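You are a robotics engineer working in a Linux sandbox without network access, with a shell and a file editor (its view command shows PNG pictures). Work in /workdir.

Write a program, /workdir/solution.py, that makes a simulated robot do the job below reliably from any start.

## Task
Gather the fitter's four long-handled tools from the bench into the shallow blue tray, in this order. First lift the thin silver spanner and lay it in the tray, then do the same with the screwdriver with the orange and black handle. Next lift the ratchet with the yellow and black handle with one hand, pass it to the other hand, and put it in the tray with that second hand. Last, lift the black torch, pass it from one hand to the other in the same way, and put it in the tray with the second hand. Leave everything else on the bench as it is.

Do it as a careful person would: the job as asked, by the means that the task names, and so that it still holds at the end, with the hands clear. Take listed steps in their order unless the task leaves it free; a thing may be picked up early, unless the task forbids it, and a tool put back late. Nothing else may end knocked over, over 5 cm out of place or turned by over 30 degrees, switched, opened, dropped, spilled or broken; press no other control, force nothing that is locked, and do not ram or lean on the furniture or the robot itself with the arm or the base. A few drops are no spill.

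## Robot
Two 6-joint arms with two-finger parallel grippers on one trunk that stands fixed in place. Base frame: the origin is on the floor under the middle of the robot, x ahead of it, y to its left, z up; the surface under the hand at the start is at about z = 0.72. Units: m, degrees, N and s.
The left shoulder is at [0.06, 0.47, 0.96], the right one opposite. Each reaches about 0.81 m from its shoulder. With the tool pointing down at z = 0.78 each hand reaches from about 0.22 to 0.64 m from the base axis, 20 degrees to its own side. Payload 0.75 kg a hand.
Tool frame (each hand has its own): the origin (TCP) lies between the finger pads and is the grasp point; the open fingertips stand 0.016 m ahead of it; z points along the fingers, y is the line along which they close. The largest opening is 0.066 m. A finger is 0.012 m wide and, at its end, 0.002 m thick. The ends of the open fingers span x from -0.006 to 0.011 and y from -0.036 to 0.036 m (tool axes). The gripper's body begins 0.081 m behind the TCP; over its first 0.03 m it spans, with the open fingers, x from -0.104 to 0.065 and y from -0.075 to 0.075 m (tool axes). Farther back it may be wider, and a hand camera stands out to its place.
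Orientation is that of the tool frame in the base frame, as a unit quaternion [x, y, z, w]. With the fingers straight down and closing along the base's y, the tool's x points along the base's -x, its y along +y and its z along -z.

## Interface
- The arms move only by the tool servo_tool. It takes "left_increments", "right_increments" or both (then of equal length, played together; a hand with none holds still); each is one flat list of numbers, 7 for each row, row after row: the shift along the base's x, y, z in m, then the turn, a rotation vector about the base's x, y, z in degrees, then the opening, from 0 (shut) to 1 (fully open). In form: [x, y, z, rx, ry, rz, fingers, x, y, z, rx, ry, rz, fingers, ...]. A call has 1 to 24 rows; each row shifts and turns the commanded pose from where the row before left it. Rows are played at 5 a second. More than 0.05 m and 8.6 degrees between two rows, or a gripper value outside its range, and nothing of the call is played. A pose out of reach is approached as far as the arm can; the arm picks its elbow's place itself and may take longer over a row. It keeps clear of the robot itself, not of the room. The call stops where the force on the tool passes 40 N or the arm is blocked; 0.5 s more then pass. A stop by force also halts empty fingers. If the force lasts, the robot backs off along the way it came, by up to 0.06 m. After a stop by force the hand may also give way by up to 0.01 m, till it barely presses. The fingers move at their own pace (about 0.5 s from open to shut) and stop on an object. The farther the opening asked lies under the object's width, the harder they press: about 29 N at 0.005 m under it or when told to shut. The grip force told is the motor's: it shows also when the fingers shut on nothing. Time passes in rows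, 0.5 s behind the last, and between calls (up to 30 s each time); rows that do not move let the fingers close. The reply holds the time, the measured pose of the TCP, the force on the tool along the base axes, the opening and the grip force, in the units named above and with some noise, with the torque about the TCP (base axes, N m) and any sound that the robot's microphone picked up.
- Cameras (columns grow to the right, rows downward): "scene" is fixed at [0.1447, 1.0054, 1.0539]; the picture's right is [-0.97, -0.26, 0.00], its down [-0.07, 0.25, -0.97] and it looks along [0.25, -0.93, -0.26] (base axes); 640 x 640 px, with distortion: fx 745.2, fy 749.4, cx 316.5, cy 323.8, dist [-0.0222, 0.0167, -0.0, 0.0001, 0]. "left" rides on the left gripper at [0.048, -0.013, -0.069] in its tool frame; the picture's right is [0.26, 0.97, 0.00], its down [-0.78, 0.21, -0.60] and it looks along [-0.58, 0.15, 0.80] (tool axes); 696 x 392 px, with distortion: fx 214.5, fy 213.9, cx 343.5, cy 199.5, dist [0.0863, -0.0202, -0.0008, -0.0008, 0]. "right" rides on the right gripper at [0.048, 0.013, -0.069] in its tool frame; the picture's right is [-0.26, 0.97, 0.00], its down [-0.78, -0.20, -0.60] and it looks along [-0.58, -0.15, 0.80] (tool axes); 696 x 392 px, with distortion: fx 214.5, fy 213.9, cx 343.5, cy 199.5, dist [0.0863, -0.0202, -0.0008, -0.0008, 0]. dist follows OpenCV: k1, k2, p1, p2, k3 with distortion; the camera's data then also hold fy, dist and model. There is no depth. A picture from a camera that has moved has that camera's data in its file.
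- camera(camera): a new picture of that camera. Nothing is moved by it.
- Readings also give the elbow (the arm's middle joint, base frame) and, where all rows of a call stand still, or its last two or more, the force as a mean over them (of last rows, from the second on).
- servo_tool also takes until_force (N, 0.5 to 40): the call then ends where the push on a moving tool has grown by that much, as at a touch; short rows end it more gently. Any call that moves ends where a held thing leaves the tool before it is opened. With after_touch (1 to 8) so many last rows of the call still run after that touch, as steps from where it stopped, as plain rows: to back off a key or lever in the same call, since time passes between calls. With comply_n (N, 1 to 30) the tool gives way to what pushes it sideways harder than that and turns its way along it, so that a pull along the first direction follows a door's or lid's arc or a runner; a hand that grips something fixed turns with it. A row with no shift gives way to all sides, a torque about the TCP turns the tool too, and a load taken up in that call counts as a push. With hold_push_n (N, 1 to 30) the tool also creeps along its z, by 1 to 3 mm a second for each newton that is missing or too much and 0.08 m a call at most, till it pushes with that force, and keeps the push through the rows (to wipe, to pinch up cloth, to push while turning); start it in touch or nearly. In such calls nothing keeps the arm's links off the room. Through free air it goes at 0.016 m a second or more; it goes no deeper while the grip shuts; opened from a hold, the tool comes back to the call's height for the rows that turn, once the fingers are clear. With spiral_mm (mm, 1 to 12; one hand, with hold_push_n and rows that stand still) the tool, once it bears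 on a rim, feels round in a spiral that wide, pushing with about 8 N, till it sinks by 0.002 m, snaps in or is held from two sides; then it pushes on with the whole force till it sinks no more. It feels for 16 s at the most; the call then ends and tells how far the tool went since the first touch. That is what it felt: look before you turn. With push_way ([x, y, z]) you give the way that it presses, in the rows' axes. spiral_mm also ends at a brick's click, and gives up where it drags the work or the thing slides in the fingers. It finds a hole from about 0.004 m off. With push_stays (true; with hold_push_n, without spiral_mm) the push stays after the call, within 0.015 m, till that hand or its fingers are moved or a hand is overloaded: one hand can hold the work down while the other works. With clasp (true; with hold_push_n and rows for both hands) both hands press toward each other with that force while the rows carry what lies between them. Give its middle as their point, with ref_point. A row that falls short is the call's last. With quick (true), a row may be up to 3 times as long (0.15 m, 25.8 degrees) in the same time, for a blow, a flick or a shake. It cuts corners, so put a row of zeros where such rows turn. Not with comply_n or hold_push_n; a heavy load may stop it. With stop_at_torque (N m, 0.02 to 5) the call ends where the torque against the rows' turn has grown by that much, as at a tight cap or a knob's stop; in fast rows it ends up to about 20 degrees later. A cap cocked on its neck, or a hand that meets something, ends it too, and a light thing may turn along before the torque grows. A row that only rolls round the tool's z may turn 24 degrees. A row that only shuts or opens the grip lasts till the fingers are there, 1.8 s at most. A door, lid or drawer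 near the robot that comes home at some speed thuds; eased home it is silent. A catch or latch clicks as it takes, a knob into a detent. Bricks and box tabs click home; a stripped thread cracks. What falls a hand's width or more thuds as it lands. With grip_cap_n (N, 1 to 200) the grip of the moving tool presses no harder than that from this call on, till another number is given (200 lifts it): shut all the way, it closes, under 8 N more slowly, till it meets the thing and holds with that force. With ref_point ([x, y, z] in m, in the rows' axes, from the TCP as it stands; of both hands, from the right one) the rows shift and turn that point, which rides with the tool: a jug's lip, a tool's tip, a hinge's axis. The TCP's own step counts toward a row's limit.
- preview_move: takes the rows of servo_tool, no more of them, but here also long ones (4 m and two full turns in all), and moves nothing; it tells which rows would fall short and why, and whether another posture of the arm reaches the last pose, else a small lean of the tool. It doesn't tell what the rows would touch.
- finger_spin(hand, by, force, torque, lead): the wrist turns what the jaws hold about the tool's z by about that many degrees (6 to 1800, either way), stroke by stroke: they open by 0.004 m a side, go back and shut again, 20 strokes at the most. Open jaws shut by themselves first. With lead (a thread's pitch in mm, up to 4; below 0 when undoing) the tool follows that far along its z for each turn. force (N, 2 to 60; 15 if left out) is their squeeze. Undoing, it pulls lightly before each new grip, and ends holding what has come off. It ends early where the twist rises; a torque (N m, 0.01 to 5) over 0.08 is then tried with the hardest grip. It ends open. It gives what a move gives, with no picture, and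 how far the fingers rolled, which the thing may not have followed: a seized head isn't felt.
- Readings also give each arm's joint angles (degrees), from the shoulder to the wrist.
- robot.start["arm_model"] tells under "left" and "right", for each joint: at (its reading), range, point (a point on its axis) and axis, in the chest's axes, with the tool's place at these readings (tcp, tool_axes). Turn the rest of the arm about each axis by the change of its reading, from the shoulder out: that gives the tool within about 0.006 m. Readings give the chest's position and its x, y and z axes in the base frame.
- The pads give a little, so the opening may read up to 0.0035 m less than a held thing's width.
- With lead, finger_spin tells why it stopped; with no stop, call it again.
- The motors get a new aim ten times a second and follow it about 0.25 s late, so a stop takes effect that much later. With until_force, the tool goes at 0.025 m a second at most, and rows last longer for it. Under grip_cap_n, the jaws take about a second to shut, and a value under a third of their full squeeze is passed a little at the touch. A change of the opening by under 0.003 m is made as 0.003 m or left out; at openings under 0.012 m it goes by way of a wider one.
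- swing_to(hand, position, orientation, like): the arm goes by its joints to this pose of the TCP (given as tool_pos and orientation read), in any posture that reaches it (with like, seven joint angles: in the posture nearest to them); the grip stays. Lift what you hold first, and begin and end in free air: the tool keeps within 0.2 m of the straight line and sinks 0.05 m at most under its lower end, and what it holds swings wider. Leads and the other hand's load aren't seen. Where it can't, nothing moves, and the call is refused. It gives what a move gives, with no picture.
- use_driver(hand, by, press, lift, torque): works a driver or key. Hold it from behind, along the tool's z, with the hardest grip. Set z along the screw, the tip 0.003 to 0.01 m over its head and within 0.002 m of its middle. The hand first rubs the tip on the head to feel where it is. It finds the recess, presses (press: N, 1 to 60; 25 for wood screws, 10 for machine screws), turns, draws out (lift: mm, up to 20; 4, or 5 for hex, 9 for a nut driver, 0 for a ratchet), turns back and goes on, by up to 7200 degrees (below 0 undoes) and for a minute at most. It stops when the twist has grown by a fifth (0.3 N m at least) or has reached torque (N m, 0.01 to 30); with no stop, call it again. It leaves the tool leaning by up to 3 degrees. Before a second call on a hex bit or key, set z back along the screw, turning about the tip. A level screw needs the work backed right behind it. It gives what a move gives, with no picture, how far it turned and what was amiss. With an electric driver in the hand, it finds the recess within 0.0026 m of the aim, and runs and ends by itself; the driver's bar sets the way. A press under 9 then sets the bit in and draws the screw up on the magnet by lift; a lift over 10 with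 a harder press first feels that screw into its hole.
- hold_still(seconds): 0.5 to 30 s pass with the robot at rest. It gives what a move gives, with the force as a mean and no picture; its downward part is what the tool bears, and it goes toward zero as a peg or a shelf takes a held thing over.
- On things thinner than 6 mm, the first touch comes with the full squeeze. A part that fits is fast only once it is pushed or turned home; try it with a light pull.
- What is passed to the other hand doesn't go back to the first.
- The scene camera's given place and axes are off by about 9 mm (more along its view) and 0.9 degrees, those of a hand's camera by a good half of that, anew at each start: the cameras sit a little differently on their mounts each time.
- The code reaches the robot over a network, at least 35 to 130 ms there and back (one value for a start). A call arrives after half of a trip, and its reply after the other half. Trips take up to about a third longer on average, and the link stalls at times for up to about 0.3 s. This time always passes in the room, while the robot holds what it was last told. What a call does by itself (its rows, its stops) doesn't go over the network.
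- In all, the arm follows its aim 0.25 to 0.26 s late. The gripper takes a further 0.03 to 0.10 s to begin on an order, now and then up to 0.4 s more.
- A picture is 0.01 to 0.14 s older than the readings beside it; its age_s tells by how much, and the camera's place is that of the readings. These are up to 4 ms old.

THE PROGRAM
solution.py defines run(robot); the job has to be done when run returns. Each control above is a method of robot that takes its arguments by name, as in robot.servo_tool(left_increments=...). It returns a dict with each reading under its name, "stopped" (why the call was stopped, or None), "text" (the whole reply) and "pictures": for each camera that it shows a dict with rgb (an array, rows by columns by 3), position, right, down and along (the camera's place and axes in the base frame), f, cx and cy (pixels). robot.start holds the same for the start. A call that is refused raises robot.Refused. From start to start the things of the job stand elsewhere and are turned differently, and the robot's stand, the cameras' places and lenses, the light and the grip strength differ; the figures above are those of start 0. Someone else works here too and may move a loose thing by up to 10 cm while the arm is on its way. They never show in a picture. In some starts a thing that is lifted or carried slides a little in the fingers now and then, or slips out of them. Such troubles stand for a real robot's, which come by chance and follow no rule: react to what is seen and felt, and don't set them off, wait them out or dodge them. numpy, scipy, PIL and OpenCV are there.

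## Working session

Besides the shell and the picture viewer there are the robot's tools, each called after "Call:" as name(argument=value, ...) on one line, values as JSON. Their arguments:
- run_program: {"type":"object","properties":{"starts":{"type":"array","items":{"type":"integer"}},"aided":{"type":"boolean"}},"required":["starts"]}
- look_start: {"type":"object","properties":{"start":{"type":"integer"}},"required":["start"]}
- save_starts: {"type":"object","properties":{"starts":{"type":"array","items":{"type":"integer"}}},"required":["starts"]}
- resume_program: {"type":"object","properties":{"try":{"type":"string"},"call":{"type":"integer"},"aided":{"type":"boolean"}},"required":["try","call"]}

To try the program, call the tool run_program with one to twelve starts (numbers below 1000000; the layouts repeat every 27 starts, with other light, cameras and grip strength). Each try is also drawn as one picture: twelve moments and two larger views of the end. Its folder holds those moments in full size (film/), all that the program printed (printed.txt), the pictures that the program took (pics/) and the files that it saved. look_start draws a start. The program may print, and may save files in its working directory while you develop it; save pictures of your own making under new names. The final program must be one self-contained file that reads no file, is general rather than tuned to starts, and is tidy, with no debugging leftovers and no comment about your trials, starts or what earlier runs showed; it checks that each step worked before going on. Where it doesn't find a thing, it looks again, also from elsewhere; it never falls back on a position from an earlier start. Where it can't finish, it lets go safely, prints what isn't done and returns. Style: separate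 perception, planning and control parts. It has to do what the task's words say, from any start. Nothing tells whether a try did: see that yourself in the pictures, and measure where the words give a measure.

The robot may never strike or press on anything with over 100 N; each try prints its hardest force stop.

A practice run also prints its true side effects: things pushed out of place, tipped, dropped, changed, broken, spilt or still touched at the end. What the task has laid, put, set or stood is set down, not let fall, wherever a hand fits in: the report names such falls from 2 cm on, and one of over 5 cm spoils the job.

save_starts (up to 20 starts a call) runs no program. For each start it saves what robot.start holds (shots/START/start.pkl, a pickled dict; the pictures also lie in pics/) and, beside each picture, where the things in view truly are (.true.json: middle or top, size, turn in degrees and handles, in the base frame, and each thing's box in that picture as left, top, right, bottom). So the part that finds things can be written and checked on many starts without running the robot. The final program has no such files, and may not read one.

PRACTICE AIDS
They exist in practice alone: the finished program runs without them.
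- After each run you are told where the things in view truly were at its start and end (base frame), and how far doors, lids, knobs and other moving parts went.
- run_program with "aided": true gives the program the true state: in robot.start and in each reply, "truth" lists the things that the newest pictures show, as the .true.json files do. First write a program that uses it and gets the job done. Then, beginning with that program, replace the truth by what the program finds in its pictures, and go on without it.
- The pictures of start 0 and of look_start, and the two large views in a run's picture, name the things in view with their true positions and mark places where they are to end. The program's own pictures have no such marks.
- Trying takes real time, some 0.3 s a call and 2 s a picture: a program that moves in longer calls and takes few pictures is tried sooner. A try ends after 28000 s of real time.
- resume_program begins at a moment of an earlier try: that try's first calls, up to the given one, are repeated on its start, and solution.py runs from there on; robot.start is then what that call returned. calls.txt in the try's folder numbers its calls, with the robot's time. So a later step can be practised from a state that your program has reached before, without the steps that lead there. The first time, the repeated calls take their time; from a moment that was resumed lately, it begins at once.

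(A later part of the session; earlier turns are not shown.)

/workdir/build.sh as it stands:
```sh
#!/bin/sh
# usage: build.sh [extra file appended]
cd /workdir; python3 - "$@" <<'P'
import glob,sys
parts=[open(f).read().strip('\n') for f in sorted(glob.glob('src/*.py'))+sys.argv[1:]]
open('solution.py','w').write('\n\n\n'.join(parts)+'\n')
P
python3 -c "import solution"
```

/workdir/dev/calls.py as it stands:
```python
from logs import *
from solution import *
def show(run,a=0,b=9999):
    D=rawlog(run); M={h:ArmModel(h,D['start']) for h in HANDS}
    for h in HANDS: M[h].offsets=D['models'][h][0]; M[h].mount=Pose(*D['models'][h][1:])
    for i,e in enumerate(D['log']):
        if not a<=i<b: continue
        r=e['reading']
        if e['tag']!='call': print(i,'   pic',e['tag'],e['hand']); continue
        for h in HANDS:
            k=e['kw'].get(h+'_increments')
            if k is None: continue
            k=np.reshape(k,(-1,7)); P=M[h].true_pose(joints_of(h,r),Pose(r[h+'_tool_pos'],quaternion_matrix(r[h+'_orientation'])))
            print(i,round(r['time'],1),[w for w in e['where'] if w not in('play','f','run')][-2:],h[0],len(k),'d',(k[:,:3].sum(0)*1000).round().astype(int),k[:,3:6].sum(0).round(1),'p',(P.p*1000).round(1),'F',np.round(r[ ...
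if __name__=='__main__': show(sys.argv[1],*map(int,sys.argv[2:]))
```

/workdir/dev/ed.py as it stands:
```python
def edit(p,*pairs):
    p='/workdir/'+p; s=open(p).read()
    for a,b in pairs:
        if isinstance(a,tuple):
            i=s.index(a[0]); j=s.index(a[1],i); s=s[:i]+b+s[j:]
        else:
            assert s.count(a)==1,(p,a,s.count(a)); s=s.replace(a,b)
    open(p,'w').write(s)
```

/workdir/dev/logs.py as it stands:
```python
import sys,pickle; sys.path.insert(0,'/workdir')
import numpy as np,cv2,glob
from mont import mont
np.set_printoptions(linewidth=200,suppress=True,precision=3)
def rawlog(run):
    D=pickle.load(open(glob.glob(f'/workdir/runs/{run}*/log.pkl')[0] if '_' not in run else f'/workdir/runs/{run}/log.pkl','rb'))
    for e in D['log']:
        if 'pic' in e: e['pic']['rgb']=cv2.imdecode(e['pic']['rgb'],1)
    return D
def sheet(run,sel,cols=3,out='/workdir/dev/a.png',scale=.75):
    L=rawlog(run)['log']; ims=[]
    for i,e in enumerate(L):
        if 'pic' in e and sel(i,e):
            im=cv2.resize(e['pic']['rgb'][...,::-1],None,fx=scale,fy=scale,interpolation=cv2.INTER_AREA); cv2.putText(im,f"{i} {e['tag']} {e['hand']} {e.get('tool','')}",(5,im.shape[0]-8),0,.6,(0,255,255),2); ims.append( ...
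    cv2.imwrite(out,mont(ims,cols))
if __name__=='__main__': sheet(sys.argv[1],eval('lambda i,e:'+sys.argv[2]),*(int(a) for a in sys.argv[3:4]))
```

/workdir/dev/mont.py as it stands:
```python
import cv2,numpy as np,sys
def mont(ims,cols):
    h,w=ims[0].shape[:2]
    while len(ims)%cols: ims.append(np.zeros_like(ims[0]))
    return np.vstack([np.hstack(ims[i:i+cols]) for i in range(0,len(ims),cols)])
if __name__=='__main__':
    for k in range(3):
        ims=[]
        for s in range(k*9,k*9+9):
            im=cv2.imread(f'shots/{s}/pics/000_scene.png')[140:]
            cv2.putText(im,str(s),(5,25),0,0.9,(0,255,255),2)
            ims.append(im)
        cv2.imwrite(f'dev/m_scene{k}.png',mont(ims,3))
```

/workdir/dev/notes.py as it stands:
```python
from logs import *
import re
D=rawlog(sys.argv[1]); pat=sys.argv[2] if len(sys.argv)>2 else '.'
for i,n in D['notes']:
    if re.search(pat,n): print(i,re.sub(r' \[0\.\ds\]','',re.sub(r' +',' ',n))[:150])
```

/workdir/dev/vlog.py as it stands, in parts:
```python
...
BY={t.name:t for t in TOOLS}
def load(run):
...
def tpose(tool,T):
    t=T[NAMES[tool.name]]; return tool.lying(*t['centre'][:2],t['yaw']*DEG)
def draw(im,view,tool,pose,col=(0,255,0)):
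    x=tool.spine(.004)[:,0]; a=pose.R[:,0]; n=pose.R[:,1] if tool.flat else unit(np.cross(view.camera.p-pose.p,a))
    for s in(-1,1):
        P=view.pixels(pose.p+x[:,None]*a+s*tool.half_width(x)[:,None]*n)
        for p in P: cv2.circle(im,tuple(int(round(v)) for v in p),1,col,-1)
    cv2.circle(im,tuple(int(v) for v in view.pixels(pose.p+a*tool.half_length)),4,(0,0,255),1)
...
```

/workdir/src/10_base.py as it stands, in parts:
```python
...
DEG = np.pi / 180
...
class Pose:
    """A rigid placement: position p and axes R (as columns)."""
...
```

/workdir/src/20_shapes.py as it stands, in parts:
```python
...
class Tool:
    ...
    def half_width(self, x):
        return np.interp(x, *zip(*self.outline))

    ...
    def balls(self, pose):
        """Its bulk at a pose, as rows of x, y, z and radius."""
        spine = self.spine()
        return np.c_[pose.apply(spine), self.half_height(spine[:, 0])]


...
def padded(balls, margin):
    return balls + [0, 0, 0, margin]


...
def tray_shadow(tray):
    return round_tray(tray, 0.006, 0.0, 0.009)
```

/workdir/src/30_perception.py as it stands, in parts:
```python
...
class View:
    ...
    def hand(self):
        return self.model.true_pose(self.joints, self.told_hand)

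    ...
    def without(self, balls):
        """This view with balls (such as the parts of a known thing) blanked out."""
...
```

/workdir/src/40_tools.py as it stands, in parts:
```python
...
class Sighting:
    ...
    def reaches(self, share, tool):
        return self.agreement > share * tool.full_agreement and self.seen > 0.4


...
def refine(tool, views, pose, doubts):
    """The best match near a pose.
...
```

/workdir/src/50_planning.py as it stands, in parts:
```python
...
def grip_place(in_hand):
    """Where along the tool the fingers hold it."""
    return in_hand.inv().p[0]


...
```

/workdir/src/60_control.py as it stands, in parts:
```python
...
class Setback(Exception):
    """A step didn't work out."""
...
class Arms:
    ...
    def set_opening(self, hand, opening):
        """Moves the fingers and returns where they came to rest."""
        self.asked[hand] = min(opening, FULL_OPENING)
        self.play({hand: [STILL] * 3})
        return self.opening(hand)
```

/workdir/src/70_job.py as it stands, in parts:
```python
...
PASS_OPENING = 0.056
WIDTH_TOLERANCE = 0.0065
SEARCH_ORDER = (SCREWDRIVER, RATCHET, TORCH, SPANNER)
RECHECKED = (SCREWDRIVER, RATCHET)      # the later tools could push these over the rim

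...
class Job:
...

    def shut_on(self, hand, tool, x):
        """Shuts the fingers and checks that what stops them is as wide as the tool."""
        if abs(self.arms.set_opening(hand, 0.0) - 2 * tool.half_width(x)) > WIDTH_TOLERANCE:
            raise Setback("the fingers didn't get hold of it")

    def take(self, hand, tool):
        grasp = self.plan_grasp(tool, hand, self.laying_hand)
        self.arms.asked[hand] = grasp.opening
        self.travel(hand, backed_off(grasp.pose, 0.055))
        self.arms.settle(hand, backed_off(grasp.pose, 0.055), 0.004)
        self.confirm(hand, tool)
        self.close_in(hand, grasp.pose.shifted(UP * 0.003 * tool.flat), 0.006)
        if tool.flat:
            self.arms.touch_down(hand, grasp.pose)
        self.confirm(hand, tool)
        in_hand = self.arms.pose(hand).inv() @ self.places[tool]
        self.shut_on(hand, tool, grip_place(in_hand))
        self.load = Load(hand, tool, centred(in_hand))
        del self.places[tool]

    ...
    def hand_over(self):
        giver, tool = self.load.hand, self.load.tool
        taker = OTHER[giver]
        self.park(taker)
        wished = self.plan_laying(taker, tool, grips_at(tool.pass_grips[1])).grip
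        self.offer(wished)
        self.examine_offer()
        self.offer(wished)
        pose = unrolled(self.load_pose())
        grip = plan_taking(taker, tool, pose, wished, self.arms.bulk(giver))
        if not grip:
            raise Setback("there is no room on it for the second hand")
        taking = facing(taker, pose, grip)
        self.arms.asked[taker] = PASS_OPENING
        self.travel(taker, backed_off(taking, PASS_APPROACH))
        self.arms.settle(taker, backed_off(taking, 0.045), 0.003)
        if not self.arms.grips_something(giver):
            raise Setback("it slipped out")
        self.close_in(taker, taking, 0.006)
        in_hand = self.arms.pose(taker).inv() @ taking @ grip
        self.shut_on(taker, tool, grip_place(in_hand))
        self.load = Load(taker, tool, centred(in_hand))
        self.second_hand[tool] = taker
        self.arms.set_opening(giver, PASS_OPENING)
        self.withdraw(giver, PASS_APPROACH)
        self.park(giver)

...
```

```bash
cd /workdir/dev; python - <<'E'
from ed import edit
edit('src/40_tools.py',
('''        return self.agreement > share * tool.full_agreement and self.seen > 0.4
''','''        """Whether the agreement reaches this share, or more where little is in view."""
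        return self.agreement > share * tool.full_agreement + 2.5 * max(0.4 - self.seen, 0)
'''))
edit('src/70_job.py',
('''WIDTH_TOLERANCE = 0.0065
''','''WIDTH_TOLERANCE = 0.0065
PASS_TOLERANCE = 0.004      # a tool that is still held can't centre itself between the fingers
'''),
(('''    def shut_on(''','''    def take('''),'''    def shut_on(self, hand, tool, x, extra=0.0):
        """Shuts the fingers and checks that what stops them is as wide as the tool."""
        wider = self.arms.set_opening(hand, 0.0) - 2 * tool.half_width(x)
        if not -WIDTH_TOLERANCE < wider < WIDTH_TOLERANCE + extra:
            raise Setback("the fingers didn't get hold of it")

'''),
('''self.shut_on(taker, tool, grip_place(in_hand))''','''self.shut_on(taker, tool, grip_place(in_hand), PASS_TOLERANCE)'''))
E
cd ..; ./build.sh dev/spy.py; python -c "import solution"; cat dev/tclose.py
```

```text
# close views (inspect): result vs truth
from tsearch import *
for run in sys.argv[1:]:
    D,M,E,tray=load(run); Z=find_bench([e["view"] for e in surveys(E)]); out=[]
    for e in E:
        if e['tag']!='inspect': continue
        tool=BY[e['tool']]; tp=tpose(tool,e['T']); P={n:Pose(*v) for n,v in e['places'].items()}; ex=P.pop(tool.name)
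        v=e['view'].without(np.concatenate([NO_BALLS]+[padded(BY[n].balls(p),.005) for n,p in P.items() if not(n=='spanner' and n in e['laid'])]))
        r,R=allres(tool,[v],zone_around(ex.p,.18,Z),ex); out.append(f"{e['i']} "+summary(tool,r,R,tp)+(err(r.pose,tp) if r else ''))
    print(run[9:],' | '.join(out),flush=True)
```

Call:
run_program(starts=[159,186,109,110,111,112], aided=true)

```text
start 159: the program ran to its end; ended at 375 s after 189 calls; force stops 0; side effects: none; picture: runs/023_start159/film.png
truly, at the start (base frame, m): spanner middle [0.307, -0.188, 0.724], turned 102.0 degrees; work tray top [0.466, 0.122, 0.722], turned 135.0 degrees; cross screwdriver middle [0.502, 0.375, 0.735], turned 168.0 degrees; ratchet middle [0.549, 0.299, 0.736], turned -179.0 degrees; work tray middle [0.466, 0.122, 0.731], turned 135.0 degrees; torch middle [0.354, 0.582, 0.742], turned 171.0 degrees; cleaner spray bottle trigger middle [0.604, -0.129, 0.9], turned to -0.0 degrees (shut 0.0, open 20.0); rubber stamp middle [0.63, 0.494, 0.759], turned -80.0 degrees; metal sleeve middle [0.66, 0.374, 0.755], turned -90.0 degrees; cleaner spray bottle middle [0.62, -0.156, 0.832], turned -60.0 degrees; red-taped reject bush middle [0.68, 0.04, 0.756], turned -90.0 degrees; oil bottle cap middle [0.63, -0.326, 0.897], turned -90.0 degrees
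truly, at the end (base frame, m): spanner middle [0.434, 0.11, 0.728], turned -44.0 degrees; work tray top [0.46, 0.113, 0.722], turned 135.0 degrees; cross screwdriver middle [0.494, 0.14, 0.739], turned -44.0 degrees; ratchet middle [0.445, 0.063, 0.736], turned -47.0 degrees; work tray middle [0.46, 0.113, 0.731], turned 135.0 degrees; torch middle [0.491, 0.102, 0.74], turned 149.0 degrees; oil bottle cap middle [0.63, -0.326, 0.897], turned -90.0 degrees; way oil bottle middle [0.63, -0.326, 0.811], turned -90.0 degrees; cleaner spray bottle trigger middle [0.604, -0.129, 0.9], turned to -0.0 degrees (shut 0.0, open 20.0); rubber stamp middle [0.63, 0.494, 0.759], turned -80.0 degrees
truly, parts that move: cleaner spray bottle trigger turns from 0 (shut) to 20 (open) degrees: -0 at the start, -0 to -0 on the way, -0 at the end; press lever turns from 0 (shut) to 58 (open) degrees: -0 at the start, -0 to -0 on the way, -0 at the end; left bench drawer slides from 0 (shut) to 340 (open) mm: 0 at the start, 0 to 0 on the way, 0 at the end; right bench drawer slides from 0 (shut) to 340 (open) mm: 0 at the start, 0 to 0 on the way, 0 at the end; gauge plunger slides from 0 (shut) to 14 (open) mm: -0 at the start, -0 to -0 on the way, -0 at the end; parts scale tare button slides from 0 (shut) to 2 (open) mm: -0 at the start, -0 to -0 on the way, -0 at the end
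The screwdriver: it has been moved.
All four lie in the tray.

start 186: the program ran to its end; ended at 396 s after 213 calls; force stops 1, the hardest at 40 N; side effects: none; picture: runs/023_start186/film.png
truly, at the start (base frame, m): spanner middle [0.307, -0.188, 0.724], turned 102.0 degrees; work tray top [0.466, 0.122, 0.722], turned 135.0 degrees; cross screwdriver middle [0.502, 0.375, 0.735], turned 168.0 degrees; ratchet middle [0.549, 0.299, 0.736], turned -179.0 degrees; work tray middle [0.466, 0.122, 0.731], turned 135.0 degrees; torch middle [0.354, 0.582, 0.742], turned 171.0 degrees; cleaner spray bottle trigger middle [0.604, -0.129, 0.9], turned to -0.0 degrees (shut 0.0, open 20.0); rubber stamp middle [0.63, 0.494, 0.759], turned -80.0 degrees; metal sleeve middle [0.66, 0.374, 0.755], turned -90.0 degrees; left bench drawer middle [0.445, 0.437, 0.594], slid to 0.0 (shut 0.0, open 0.34); cleaner spray bottle middle [0.62, -0.156, 0.832], turned -60.0 degrees; right bench drawer middle [0.445, -0.157, 0.594], slid to 0.0 (shut 0.0, open 0.34); red-taped reject bush middle [0.68, 0.04, 0.756], turned -90.0 degrees
truly, at the end (base frame, m): spanner middle [0.439, 0.117, 0.728], turned -44.0 degrees; work tray top [0.466, 0.119, 0.722], turned 134.0 degrees; cross screwdriver middle [0.495, 0.148, 0.739], turned -46.0 degrees; ratchet middle [0.492, 0.109, 0.737], turned -47.0 degrees; work tray middle [0.466, 0.119, 0.731], turned 134.0 degrees; torch middle [0.457, 0.067, 0.745], turned 139.0 degrees; oil bottle cap middle [0.63, -0.326, 0.897], turned -90.0 degrees; way oil bottle middle [0.63, -0.326, 0.811], turned -90.0 degrees; cleaner spray bottle trigger middle [0.604, -0.129, 0.9], turned to -0.0 degrees (shut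 0.0, open 20.0)
truly, parts that move: cleaner spray bottle trigger turns from 0 (shut) to 20 (open) degrees: -0 at the start, -0 to -0 on the way, -0 at the end; left bench drawer slides from 0 (shut) to 340 (open) mm: 0 at the start, 0 to 0 on the way, 0 at the end; right bench drawer slides from 0 (shut) to 340 (open) mm: 0 at the start, 0 to 0 on the way, 0 at the end; press lever turns from 0 (shut) to 58 (open) degrees: -0 at the start, -0 to -0 on the way, -0 at the end; parts scale tare button slides from 0 (shut) to 2 (open) mm: -0 at the start, -0 to -0 on the way, -0 at the end
The spanner: stopped in row 1 (right hand): the force on the tool passed its limit at 40 N (the readings are from after the stop).
The torch: stopped in row 7 (left hand): the held thing left the tool.
All four lie in the tray.

start 109: the program ran to its end; ended at 413 s after 204 calls; force stops 0; side effects: none; picture: runs/023_start109/film.png
truly, at the start (base frame, m): spanner middle [0.438, -0.379, 0.724], turned -62.0 degrees; work tray top [0.395, -0.136, 0.722], turned 158.0 degrees; cross screwdriver middle [0.546, 0.174, 0.735], turned -94.0 degrees; ratchet middle [0.374, 0.177, 0.736], turned -162.0 degrees; work tray middle [0.395, -0.136, 0.731], turned 158.0 degrees; torch middle [0.315, 0.382, 0.742], turned 72.0 degrees; cleaner spray bottle trigger middle [0.592, -0.283, 0.9], turned to -0.0 degrees (shut 0.0, open 20.0); cleaner spray bottle middle [0.608, -0.31, 0.832], turned -60.0 degrees; grooved bush middle [0.65, 0.11, 0.756], turned -90.0 degrees; metal sleeve middle [0.648, 0.22, 0.755], turned -90.0 degrees; red-taped reject bush middle [0.63, -0.01, 0.756], turned -90.0 degrees
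truly, at the end (base frame, m): spanner middle [0.375, -0.136, 0.728], turned -17.0 degrees; work tray top [0.397, -0.134, 0.722], turned 159.0 degrees; cross screwdriver middle [0.411, -0.118, 0.732], turned -18.0 degrees; ratchet middle [0.413, -0.085, 0.736], turned -23.0 degrees; work tray middle [0.397, -0.134, 0.731], turned 159.0 degrees; torch middle [0.405, -0.182, 0.739], turned 161.0 degrees; cleaner spray bottle trigger middle [0.592, -0.283, 0.9], turned to -0.0 degrees (shut 0.0, open 20.0); oil bottle cap middle [0.618, -0.48, 0.897], turned -90.0 degrees; cleaner spray bottle middle [0.608, -0.31, 0.832], turned -60.0 degrees; way oil bottle middle [0.618, -0.48, 0.811], turned -90.0 degrees; left bench drawer middle [0.395, 0.387, 0.594], slid to 0.0 (shut 0.0, open 0.34); rubber stamp middle [0.618, 0.34, 0.759], turned -80.0 degrees
truly, parts that move: cleaner spray bottle trigger turns from 0 (shut) to 20 (open) degrees: -0 at the start, -0 to -0 on the way, -0 at the end; gauge plunger slides from 0 (shut) to 14 (open) mm: -0 at the start, -0 to -0 on the way, -0 at the end; press ram slides from 0 (shut) to 19 (open) mm: 0 at the start, 0 to 0 on the way, 0 at the end; press lever turns from 0 (shut) to 58 (open) degrees: -0 at the start, -0 to -0 on the way, -0 at the end; right bench drawer slides from 0 (shut) to 340 (open) mm: 0 at the start, 0 to 0 on the way, 0 at the end; parts scale tare button slides from 0 (shut) to 2 (open) mm: -0 at the start, -0 to -0 on the way, -0 at the end; left bench drawer slides from 0 (shut) to 340 (open) mm: 0 at the start, 0 to 0 on the way, 0 at the end
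The ratchet: it has been moved.
All four lie in the tray.

start 110: the program ran to its end; ended at 376 s after 194 calls; force stops 0; side effects: none; picture: runs/023_start110/film.png
truly, at the start (base frame, m): spanner middle [0.368, -0.442, 0.724], turned -175.0 degrees; work tray top [0.409, -0.168, 0.722], turned -1.0 degrees; cross screwdriver middle [0.43, 0.22, 0.735], turned 0.0 degrees; ratchet middle [0.315, 0.081, 0.736], turned -56.0 degrees; work tray middle [0.409, -0.168, 0.731], turned -1.0 degrees; torch middle [0.462, 0.408, 0.742], turned -128.0 degrees; cleaner spray bottle trigger middle [0.554, -0.313, 0.9], turned to -0.0 degrees (shut 0.0, open 20.0); metal sleeve middle [0.61, 0.19, 0.755], turned -90.0 degrees; rubber stamp middle [0.58, 0.31, 0.759], turned -80.0 degrees; grooved bush middle [0.65, 0.11, 0.756], turned -90.0 degrees; cleaner spray bottle middle [0.57, -0.34, 0.832], turned -60.0 degrees; red-taped reject bush middle [0.63, -0.01, 0.756], turned -90.0 degrees
truly, at the end (base frame, m): spanner middle [0.433, -0.13, 0.728], turned -176.0 degrees; work tray top [0.408, -0.159, 0.722], turned -1.0 degrees; cross screwdriver middle [0.405, -0.151, 0.732], turned -177.0 degrees; ratchet middle [0.401, -0.108, 0.737], turned -177.0 degrees; work tray middle [0.408, -0.159, 0.731], turned -1.0 degrees; torch middle [0.436, -0.193, 0.739], turned -179.0 degrees; cleaner spray bottle trigger middle [0.554, -0.313, 0.9], turned to -0.0 degrees (shut 0.0, open 20.0); oil bottle cap middle [0.58, -0.51, 0.897], turned -90.0 degrees; cleaner spray bottle middle [0.57, -0.34, 0.832], turned -60.0 degrees; way oil bottle middle [0.58, -0.51, 0.811], turned -90.0 degrees; rubber stamp middle [0.58, 0.31, 0.759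], turned -80.0 degrees
truly, parts that move: cleaner spray bottle trigger turns from 0 (shut) to 20 (open) degrees: -0 at the start, -0 to -0 on the way, -0 at the end; gauge plunger slides from 0 (shut) to 14 (open) mm: -0 at the start, -0 to -0 on the way, -0 at the end; press ram slides from 0 (shut) to 19 (open) mm: 0 at the start, 0 to 0 on the way, 0 at the end; press lever turns from 0 (shut) to 58 (open) degrees: -0 at the start, -0 to -0 on the way, -0 at the end; parts scale tare button slides from 0 (shut) to 2 (open) mm: -0 at the start, -0 to -0 on the way, -0 at the end; left bench drawer slides from 0 (shut) to 340 (open) mm: 0 at the start, 0 to 0 on the way, 0 at the end; right bench drawer slides from 0 (shut) to 340 (open) mm: 0 at the start, 0 to 0 on the way, 0 at the end
All four lie in the tray.

start 111: the program ran to its end; ended at 398 s after 202 calls; force stops 0; side effects: none; picture: runs/023_start111/film.png
truly, at the start (base frame, m): spanner middle [0.254, -0.433, 0.724], turned 89.0 degrees; work tray top [0.347, -0.151, 0.722], turned 3.0 degrees; cross screwdriver middle [0.419, 0.339, 0.735], turned 98.0 degrees; ratchet middle [0.34, 0.033, 0.736], turned -51.0 degrees; work tray middle [0.347, -0.151, 0.731], turned 3.0 degrees; torch middle [0.262, 0.436, 0.742], turned -62.0 degrees; cleaner spray bottle trigger middle [0.463, -0.283, 0.9], turned to -0.0 degrees (shut 0.0, open 20.0); cleaner spray bottle middle [0.479, -0.31, 0.832], turned -60.0 degrees; red-taped reject bush middle [0.58, -0.01, 0.756], turned -90.0 degrees; metal sleeve middle [0.519, 0.22, 0.755], turned -90.0 degrees; grooved bush middle [0.6, 0.11, 0.756], turned -90.0 degrees; oil bottle cap middle [0.489, -0.48, 0.897], turned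 -90.0 degrees; rubber stamp middle [0.489, 0.34, 0.759], turned -80.0 degrees; way oil bottle middle [0.489, -0.48, 0.811], turned -90.0 degrees; parts scale tare button middle [0.704, -0.065, 0.739], slid to -0.0 (shut 0.0, open 0.002); gauge plunger middle [0.775, -0.25, 0.901], slid to -0.0 (shut 0.0, open 0.014)
truly, at the end (base frame, m): spanner middle [0.361, -0.128, 0.728], turned -173.0 degrees; work tray top [0.344, -0.156, 0.722], turned 2.0 degrees; cross screwdriver middle [0.34, -0.159, 0.732], turned -174.0 degrees; ratchet middle [0.333, -0.102, 0.736], turned -178.0 degrees; work tray middle [0.344, -0.156, 0.731], turned 2.0 degrees; torch middle [0.351, -0.2, 0.74], turned -3.0 degrees; cleaner spray bottle trigger middle [0.463, -0.283, 0.9], turned to -0.0 degrees (shut 0.0, open 20.0); oil bottle cap middle [0.489, -0.48, 0.897], turned -90.0 degrees; cleaner spray bottle middle [0.479, -0.31, 0.832], turned -60.0 degrees; way oil bottle middle [0.489, -0.48, 0.811], turned -90.0 degrees; rubber stamp middle [0.489, 0.34, 0.759], turned -80.0 degrees; metal sleeve middle [0.519, 0.22, 0.755], turned -90.0 degrees
truly, parts that move: cleaner spray bottle trigger turns from 0 (shut) to 20 (open) degrees: -0 at the start, -0 to -0 on the way, -0 at the end; parts scale tare button slides from 0 (shut) to 2 (open) mm: -0 at the start, -0 to -0 on the way, -0 at the end; gauge plunger slides from 0 (shut) to 14 (open) mm: -0 at the start, -0 to -0 on the way, -0 at the end; press ram slides from 0 (shut) to 19 (open) mm: 0 at the start, 0 to 0 on the way, 0 at the end; press lever turns from 0 (shut) to 58 (open) degrees: -0 at the start, -0 to -0 on the way, -0 at the end
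The spanner: it has been moved.
All four lie in the tray.

start 112: the program ran to its end; ended at 457 s after 230 calls; force stops 0; side effects: none; picture: runs/023_start112/film.png
truly, at the start (base frame, m): spanner middle [0.38, -0.471, 0.724], turned 148.0 degrees; work tray top [0.365, -0.263, 0.722], turned 13.0 degrees; cross screwdriver middle [0.327, 0.187, 0.735], turned 92.0 degrees; ratchet middle [0.348, -0.037, 0.736], turned 34.0 degrees; work tray middle [0.365, -0.263, 0.731], turned 13.0 degrees; torch middle [0.355, 0.398, 0.742], turned -144.0 degrees; cleaner spray bottle trigger middle [0.554, -0.385, 0.9], turned to -0.0 degrees (shut 0.0, open 20.0); cleaner spray bottle middle [0.57, -0.412, 0.832], turned -60.0 degrees; metal sleeve middle [0.61, 0.119, 0.755], turned -90.0 degrees; rubber stamp middle [0.58, 0.239, 0.759], turned -80.0 degrees; grooved bush middle [0.65, 0.06, 0.756], turned -90.0 degrees; red-taped reject bush middle [0.63, -0.06, 0.756], turned -90.0 degrees; way oil bottle middle [0.58, -0.581, 0.811], turned -90.0 degrees
truly, at the end (base frame, m): spanner middle [0.381, -0.224, 0.728], turned -165.0 degrees; work tray top [0.366, -0.26, 0.722], turned 13.0 degrees; cross screwdriver middle [0.361, -0.255, 0.732], turned -166.0 degrees; ratchet middle [0.349, -0.209, 0.737], turned -166.0 degrees; work tray middle [0.366, -0.26, 0.731], turned 13.0 degrees; torch middle [0.371, -0.289, 0.739], turned -168.0 degrees; cleaner spray bottle trigger middle [0.554, -0.385, 0.9], turned to -0.0 degrees (shut 0.0, open 20.0); cleaner spray bottle middle [0.57, -0.412, 0.832], turned -60.0 degrees; way oil bottle middle [0.58, -0.581, 0.811], turned -90.0 degrees; rubber stamp middle [0.58, 0.239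, 0.759], turned -80.0 degrees; right bench drawer middle [0.395, -0.257, 0.594], slid to 0.0 (shut 0.0, open 0.34)
truly, parts that move: cleaner spray bottle trigger turns from 0 (shut) to 20 (open) degrees: -0 at the start, -0 to -0 on the way, -0 at the end; gauge plunger slides from 0 (shut) to 14 (open) mm: -0 at the start, -0 to -0 on the way, -0 at the end; press ram slides from 0 (shut) to 19 (open) mm: 0 at the start, 0 to 0 on the way, 0 at the end; press lever turns from 0 (shut) to 58 (open) degrees: -0 at the start, -0 to -0 on the way, -0 at the end; right bench drawer slides from 0 (shut) to 340 (open) mm: 0 at the start, 0 to 0 on the way, 0 at the end; left bench drawer slides from 0 (shut) to 340 (open) mm: 0 at the start, 0 to 0 on the way, 0 at the end; parts scale tare button slides from 0 (shut) to 2 (open) mm: -0 at the start, -0 to -0 on the way, -0 at the end
The ratchet: stopped in row 5 (left hand): the held thing left the tool.
The ratchet: stopped in row 5 (left hand): the held thing left the tool.
All four lie in the tray.
```

```bash
cd /workdir/dev; python notes.py 023_start186 '>>>>|====|plan_laying|close_in|lies_in|plan_grasp' | cut -c1-130; python notes.py 023_start159 'plan_laying|close_in|lies_in' | tail -9| cut -c1-130;  python notes.py 023_start112 | sed -n '/==== ratchet/,/==== torch/p' | cut -c1-130
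```

```text
45 ==== spanner
45 plan_laying spanner left cost 1270.3 at [21. -3. 6.] tilt 24
45 plan_grasp spanner left>left cost 1197.6 open 0.038 tilt 24
45 plan_laying spanner right cost 98.1 at [21. 33. 6.] tilt 45
45 plan_grasp spanner right>right cost 0.8 open 0.038 tilt 12
47 plan_laying spanner right cost 97.8 at [21. 33. 6.] tilt 45
47 plan_grasp spanner right>right cost 0.5 open 0.038 tilt 12
52 close_in right short 1.9 off [-1. 0. -2.]
55 close_in right short 4.9 off [-1. 1. -5.]
57 >>>> The spanner: stopped in row 1 (right hand): the force on the tool passed its limit at 40 N (the readings are from after th
61 plan_laying spanner left cost 1299.8 at [21. -3. 6.] tilt 24
61 plan_grasp spanner left>left cost 1227.1 open 0.038 tilt 24
61 plan_laying spanner right cost 97.8 at [21. 33. 6.] tilt 45
61 plan_grasp spanner right>right cost 0.4 open 0.038 tilt 12
65 plan_laying spanner right cost 97.8 at [21. 33. 6.] tilt 45
65 plan_grasp spanner right>right cost 0.5 open 0.038 tilt 12
69 close_in right short 0.5 off [ 1. -1. -0.]
73 plan_laying spanner right cost 95.4 at [21. 33. 6.] tilt 45
86 close_in right short 2.8 off [-0. -3. -1.]
93 lies_in spanner True [16. 21. 6.] 1
93 ==== screwdriver
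93 plan_laying screwdriver left cost 49.6 at [ 6. -39. 14.] tilt 8
93 plan_grasp screwdriver left>left cost 0.4 open 0.057 tilt 2
93 plan_grasp screwdriver left>right cost 0.2 open 0.059 tilt 2
95 plan_laying screwdriver left cost 49.4 at [ 6. -39. 14.] tilt 8
95 plan_grasp screwdriver left>left cost 0.3 open 0.057 tilt 2
99 close_in left short -0.8 off [ 1. -1. 1.]
102 plan_laying screwdriver left cost 49.0 at [ 6. -39. 14.] tilt 8
110 close_in left short 0.1 off [-2. 1. 0.]
117 lies_in screwdriver True [ 1. -41. 14.] 1
117 ==== ratchet
117 plan_grasp ratchet left>right cost 0.8 open 0.037 tilt 0
117 plan_grasp ratchet right>left cost 11375.3 open 0.037 tilt 49
119 plan_grasp ratchet left>right cost 0.6 open 0.037 tilt 0
123 close_in left short -1.2 off [1. 0. 1.]
126 plan_laying ratchet right cost 65.5 at [-18. 48. 14.] tilt 38
134 close_in right short -0.1 off [-1. -1. 0.]
139 plan_laying ratchet right cost 74.7 at [-19. 3. 14.] tilt 44
148 close_in right short 0.2 off [-0. 1. 1.]
154 lies_in ratchet True [-24. -7. 18.] -3
154 ==== torch
154 plan_grasp torch left>right cost 0.1 open 0.054 tilt 3
154 plan_grasp torch right>left cost 56764.5 open 0.054 tilt 44
156 plan_grasp torch left>right cost 0.0 open 0.054 tilt 3
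160 close_in left short 1.2 off [-1. 1. -1.]
163 >>>> The torch: stopped in row 7 (left hand): the held thing left the tool.
167 plan_grasp torch left>right cost 0.0 open 0.054 tilt 3
167 plan_grasp torch right>left cost 56766.6 open 0.054 tilt 44
171 plan_grasp torch left>right cost 0.0 open 0.054 tilt 3
175 close_in left short 0.4 off [-1. 0. -0.]
178 plan_laying torch right cost 38.2 at [-24. 42. 21.] tilt 38
185 close_in right short 0.9 off [-1. 0. -1.]
189 plan_laying torch right cost 37.9 at [-24. 42. 21.] tilt 38
199 close_in right short -0.4 off [-0. -1. 0.]
205 lies_in torch True [-32. 39. 21.] 9
205 ==== screwdriver
207 lies_in screwdriver True [ 1. -41. 14.] -1
207 ==== ratchet
209 lies_in ratchet True [-24. -6. 18.] -3
213 >>>> All four lie in the tray.
145 lies_in ratchet True [-24. 44. 18.] -2
151 close_in left short 0.9 off [-1. -0. -1.]
154 plan_laying torch right cost 56.6 at [-35. -3. 21.] tilt 44
161 close_in right short 0.7 off [-0. 0. -1.]
165 plan_laying torch right cost 56.2 at [-35. -3. 21.] tilt 44
175 close_in right short 6.1 off [-0. 7. -2.]
181 lies_in torch True [-32. -12. 21.] 11
183 lies_in screwdriver True [ -5. -43. 14.] -0
185 lies_in ratchet True [-24. 45. 18.] -2
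120 ==== ratchet
120 plan_grasp ratchet left>right cost 2.5 open 0.037 tilt 8
120 plan_grasp ratchet right>left cost 0.7 open 0.037 tilt 0
123 search_tool ratchet 1 0.61/1.00 at [ 0.349 -0.038 0.732] 33
123 plan_grasp ratchet left>right cost 2.3 open 0.037 tilt 8
125 still_there ratchet True 0.67/0.66 at [ 0.35 -0.037 0.732] 32
127 close_in left short -0.6 off [-0. -1. 1.]
128 still_there ratchet True 0.60/0.63 at [ 0.35 -0.037 0.732] 32
129 set_opening left 0.000 -> 0.0162
130 >>>> The ratchet: stopped in row 5 (left hand): the held thing left the tool.
131 set_opening left 0.014 -> 0.0141
134 plan_grasp ratchet left>right cost 2.4 open 0.037 tilt 8
134 plan_grasp ratchet right>left cost 0.7 open 0.037 tilt 0
136 search_tool ratchet 1 0.62/1.00 at [ 0.352 -0.044 0.732] 34
136 plan_grasp ratchet left>right cost 3.0 open 0.037 tilt 8
138 still_there ratchet True 0.68/0.66 at [ 0.353 -0.043 0.732] 33
140 close_in left short 0.6 off [-1. 1. -1.]
141 still_there ratchet True 0.58/0.62 at [ 0.353 -0.043 0.732] 33
142 set_opening left 0.000 -> 0.016
143 >>>> The ratchet: stopped in row 5 (left hand): the held thing left the tool.
144 set_opening left 0.014 -> 0.0141
147 plan_grasp ratchet left>right cost 3.2 open 0.037 tilt 8
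147 plan_grasp ratchet right>left cost 0.7 open 0.037 tilt 0
149 search_tool ratchet 1 0.63/1.00 at [ 0.354 -0.049 0.732] 34
149 plan_grasp ratchet left>right cost 3.9 open 0.029 tilt 16
151 still_there ratchet True 0.82/0.32 at [ 0.354 -0.047 0.732] 34
153 close_in left short -0.3 off [ 0. -1. 0.]
154 still_there ratchet True 0.89/0.22 at [ 0.353 -0.047 0.732] 34
155 set_opening left 0.000 -> 0.0164
156 plan_laying ratchet right cost 2.9 at [-9. 51. 14.] tilt 0
156 plan_pass [0.35513634 0. 0.88 ] 0 cost 2.0
160 fit_offered ratchet 0.62/0.87 at [ 0.359 -0.012 0.881] -2 d [ 4. -10. 0.] swing -1 x 0.020
160 plan_pass [0.35722541 0. 0.88 ] 0 cost 0.9
164 close_in right short 0.6 off [ 1. 1. -1.]
165 set_opening right 0.000 -> 0.012
166 set_opening left 0.056 -> 0.0565
168 plan_laying ratchet right cost 2.8 at [-9. 51. 14.] tilt 0
173 fit_tray (None, 1)
173 fit_tray (None, 1)
175 fit_tray ('[-0. 5. 0.] 0.1', 2)
179 close_in right short 5.4 off [ 3. -2. -5.]
180 set_opening right 0.020 -> 0.0199
186 fit_tray ('[ 1. -2. 0.] -1.0', 1)
186 search_tool ratchet 1 0.59/0.84 at [ 0.357 -0.21 0.732] -170
186 lies_in ratchet True [-0. 57. 14.] -2
186 ==== torch
224 ==== ratchet
226 fit_tray ('[-0. 1. 0.] -0.1', 1)
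226 search_tool ratchet 1 0.57/0.93 at [ 0.355 -0.211 0.732] -169
226 lies_in ratchet True [-3. 57. 14.] -2
230 >>>> All four lie in the tray.
```

```bash
cd /workdir/dev; python calls.py 023_start186 48 58 | cut -c1-230; python calls.py 023_start112 127 131 | cut -c1-230; python calls.py 023_start112 140 144 | cut -c1-230;  python logs.py 023_start112 'i in(122,124,127,135,150,153)' 2
```

```text
48    pic confirm right
49 100.7 ['close_in', 'follow'] r 3 d [  0  -8 -36] [-0.1  0.3  0.3] p [ 314.4 -176.6  756.1] F [1 4 5] o 0.0376 q [ 56  34 106 -16  50 137] 
50 101.9 ['close_in', 'close_in'] r 3 d [ -1  -3 -16] [0.2 0.1 0.2] p [ 314.2 -180.1  742.5] F [ 1  5 11] o 0.0379 q [ 55  35 106 -17  47 138] 
51 102.7 ['close_in', 'close_in'] r 1 d [ 1  2 -1] [ 0.1 -0.  -0.1] p [ 314.2 -180.   742.4] F [-4 -3 14] o 0.0379 q [ 55  35 106 -17  47 138] 
52 104.4 ['take', 'touch_down'] r 6 d [0 0 0] [0. 0. 0.] p [ 314.2 -180.1  742.5] F [-4 -7  9] o 0.0378 q [ 55  35 106 -16  47 138] 
53 105.4 ['close_in', 'follow'] r 2 d [1 0 0] [ 0.1  0.1 -0.1] p [ 314.2 -180.   742.5] F [-5 -6 10] o 0.0379 q [ 55  35 106 -17  47 138] 
54 106.2 ['touch_down', 'close_in'] r 1 d [ 0  1 -5] [ 0.2  0.1 -0.1] p [ 314.4 -180.1  742.2] F [-6 -9 18] o 0.0381 q [ 55  35 106 -16  47 138] 
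55    pic confirm right
56 107.3 ['shut_on', 'set_opening'] r 3 d [0 0 0] [0. 0. 0.] p [ 315.  -178.5  742.5] F [ 1  3 -1] o 0.0147 q [ 55  35 106 -16  47 138] stopped in row 1 (right hand): the force on the tool passed its limit at 40 N (the readings ar
57 108.3 ['rise', 'follow'] l 2 d [0 0 0] [ 0.  0. -0.] p [ 268.8  400.8 1003.2] F [3 0 1] o 0.0659 q [-21 -26 126   3  79  -4] 
127    pic confirm left
128 272.6 ['shut_on', 'set_opening'] l 3 d [0 0 0] [0. 0. 0.] p [366.5 -27.5 739.9] F [-5  7  4] o 0.0162 q [-58  58  58  -2  58 -94] 
129 274.6 ['rise', 'follow'] l 7 d [  1  -3 131] [-2.2 -1.3 -0.3] p [366.5 -27.9 811.4] F [-13  19  -2] o 0.0 q [-58  51  57  -2  66 -94] stopped in row 5 (left hand): the held thing left the tool; the commanded pose is now the me
130 276.0 ['recover', 'set_opening'] l 3 d [0 0 0] [0. 0. 0.] p [366.7 -28.1 810.5] F [-12  18  -2] o 0.0141 q [-58  51  57  -2  65 -94] 
140    pic confirm left
141 289.4 ['shut_on', 'set_opening'] l 3 d [0 0 0] [0. 0. 0.] p [369.4 -30.6 740.9] F [-13  19   6] o 0.016 q [-57  59  55  -2  60 -95] 
142 291.5 ['rise', 'follow'] l 7 d [  1  -3 130] [-2.2 -1.3 -0.3] p [370.6 -31.3 814.3] F [-11  17   0] o 0.0 q [-57  52  54  -2  67 -95] stopped in row 5 (left hand): the held thing left the tool; the commanded pose is now the me
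143 292.9 ['recover', 'set_opening'] l 3 d [0 0 0] [0. 0. 0.] p [370.9 -31.7 813.3] F [-2  2 -2] o 0.0141 q [-57  52  54  -2  67 -95] 
```

View /workdir/dev/a.png

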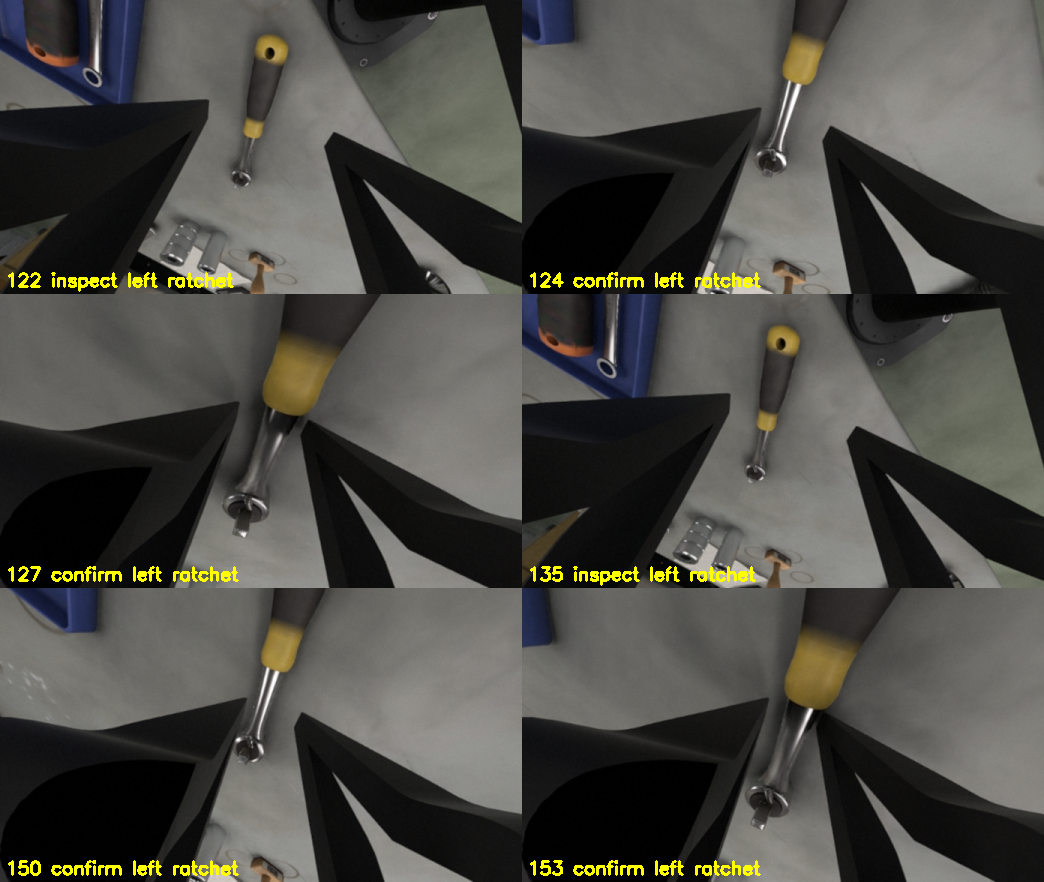

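```bash
cd /workdir/dev; python calls.py 023_start186 63 73 | cut -c1-200; cat > tmask.py <<'E'
from vlog import *
ims=[]
for spec in sys.argv[1:]:
    run,idx=spec.split(':'); D,M,E,tray=load(run)
    for e in E:
        if str(e['k']) not in idx.split(','): continue
        tool=BY[e['tool']]; P={n:Pose(*v) for n,v in e['places'].items()}; ex=P.pop(tool.name)
        v=e['view'].without(np.concatenate([tray_shadow(Pose(*e['tray']))]+[padded(BY[n].balls(p),.004) for n,p in P.items() if not(n=='spanner' and n in e['laid'])]))
        im=v.rgb[...,::-1].copy(); im[v.fingers,2]=200; im[v.covered,0]=220; draw(im,v,tool,ex); draw(im,v,tool,tpose(tool,e['T']),(0,255,255)); ims.append(im)
        s=refine(tool,[v],ex,(0.001,0.0015,0.7*DEG)); print(e['k'],s.agreement,s.seen,v.hand.p,v.opening)
cv2.imwrite('a.png',mont(ims,2))
E
python tmask.py 023_start112:127,153 023_start186:55,70
```

```text
63 117.3 ['travel', 'follow'] r 4 d [ 26 -64  -1] [ 0.2  0.3 -5.2] p [ 327.2 -190.5  835.7] F [10 12 -5] o 0.0659 q [ 48  19 110  -4  51 127] 
64    pic inspect right
65 120.3 ['travel', 'follow'] r 4 d [  4 -37 -55] [-12.2  -1.3   1.2] p [ 333.3 -229.   793. ] F [2 0 6] o 0.0381 q [ 48  25 112 -16  50 134] 
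66    pic confirm right
67 121.7 ['close_in', 'follow'] r 3 d [  1  -8 -38] [-0.3  0.4 -0.2] p [ 333.5 -235.2  753.8] F [-3  0  5] o 0.0381 q [ 48  30 113 -18  44 136] 
68 122.9 ['close_in', 'close_in'] r 3 d [  0  -3 -13] [-0.   0.3 -0.1] p [ 333.1 -238.3  740.7] F [0 2 6] o 0.0381 q [ 48  32 114 -18  43 136] 
69 124.7 ['take', 'touch_down'] r 6 d [0 0 0] [0. 0. 0.] p [ 333.9 -239.8  737. ] F [ 1  3 12] o 0.0382 q [ 47  33 114 -18  42 137] 
70    pic confirm right
71 126.4 ['shut_on', 'set_opening'] r 3 d [0 0 0] [0. 0. 0.] p [ 333.5 -239.9  737.1] F [-3 -1 12] o 0.0128 q [ 47  33 114 -18  42 136] 
72 128.4 ['rise', 'follow'] r 7 d [  8   4 120] [ 1.1 -2.4 -0.9] p [ 334.4 -239.7  841.7] F [  1   1 -11] o 0.0128 q [ 47  18 112 -16  58 132] 
127 0.599040509552084 0.6283783783783784 [ 0.366 -0.027  0.74 ] 0.0365
153 0.8938454335386103 0.22297297297297297 [ 0.368 -0.036  0.741] 0.029
55 0.33905987826625955 0.7739130434782608 [ 0.315 -0.18   0.742] 0.0381
70 0.4879991241385428 0.7739130434782608 [ 0.335 -0.239  0.737] 0.0382
```

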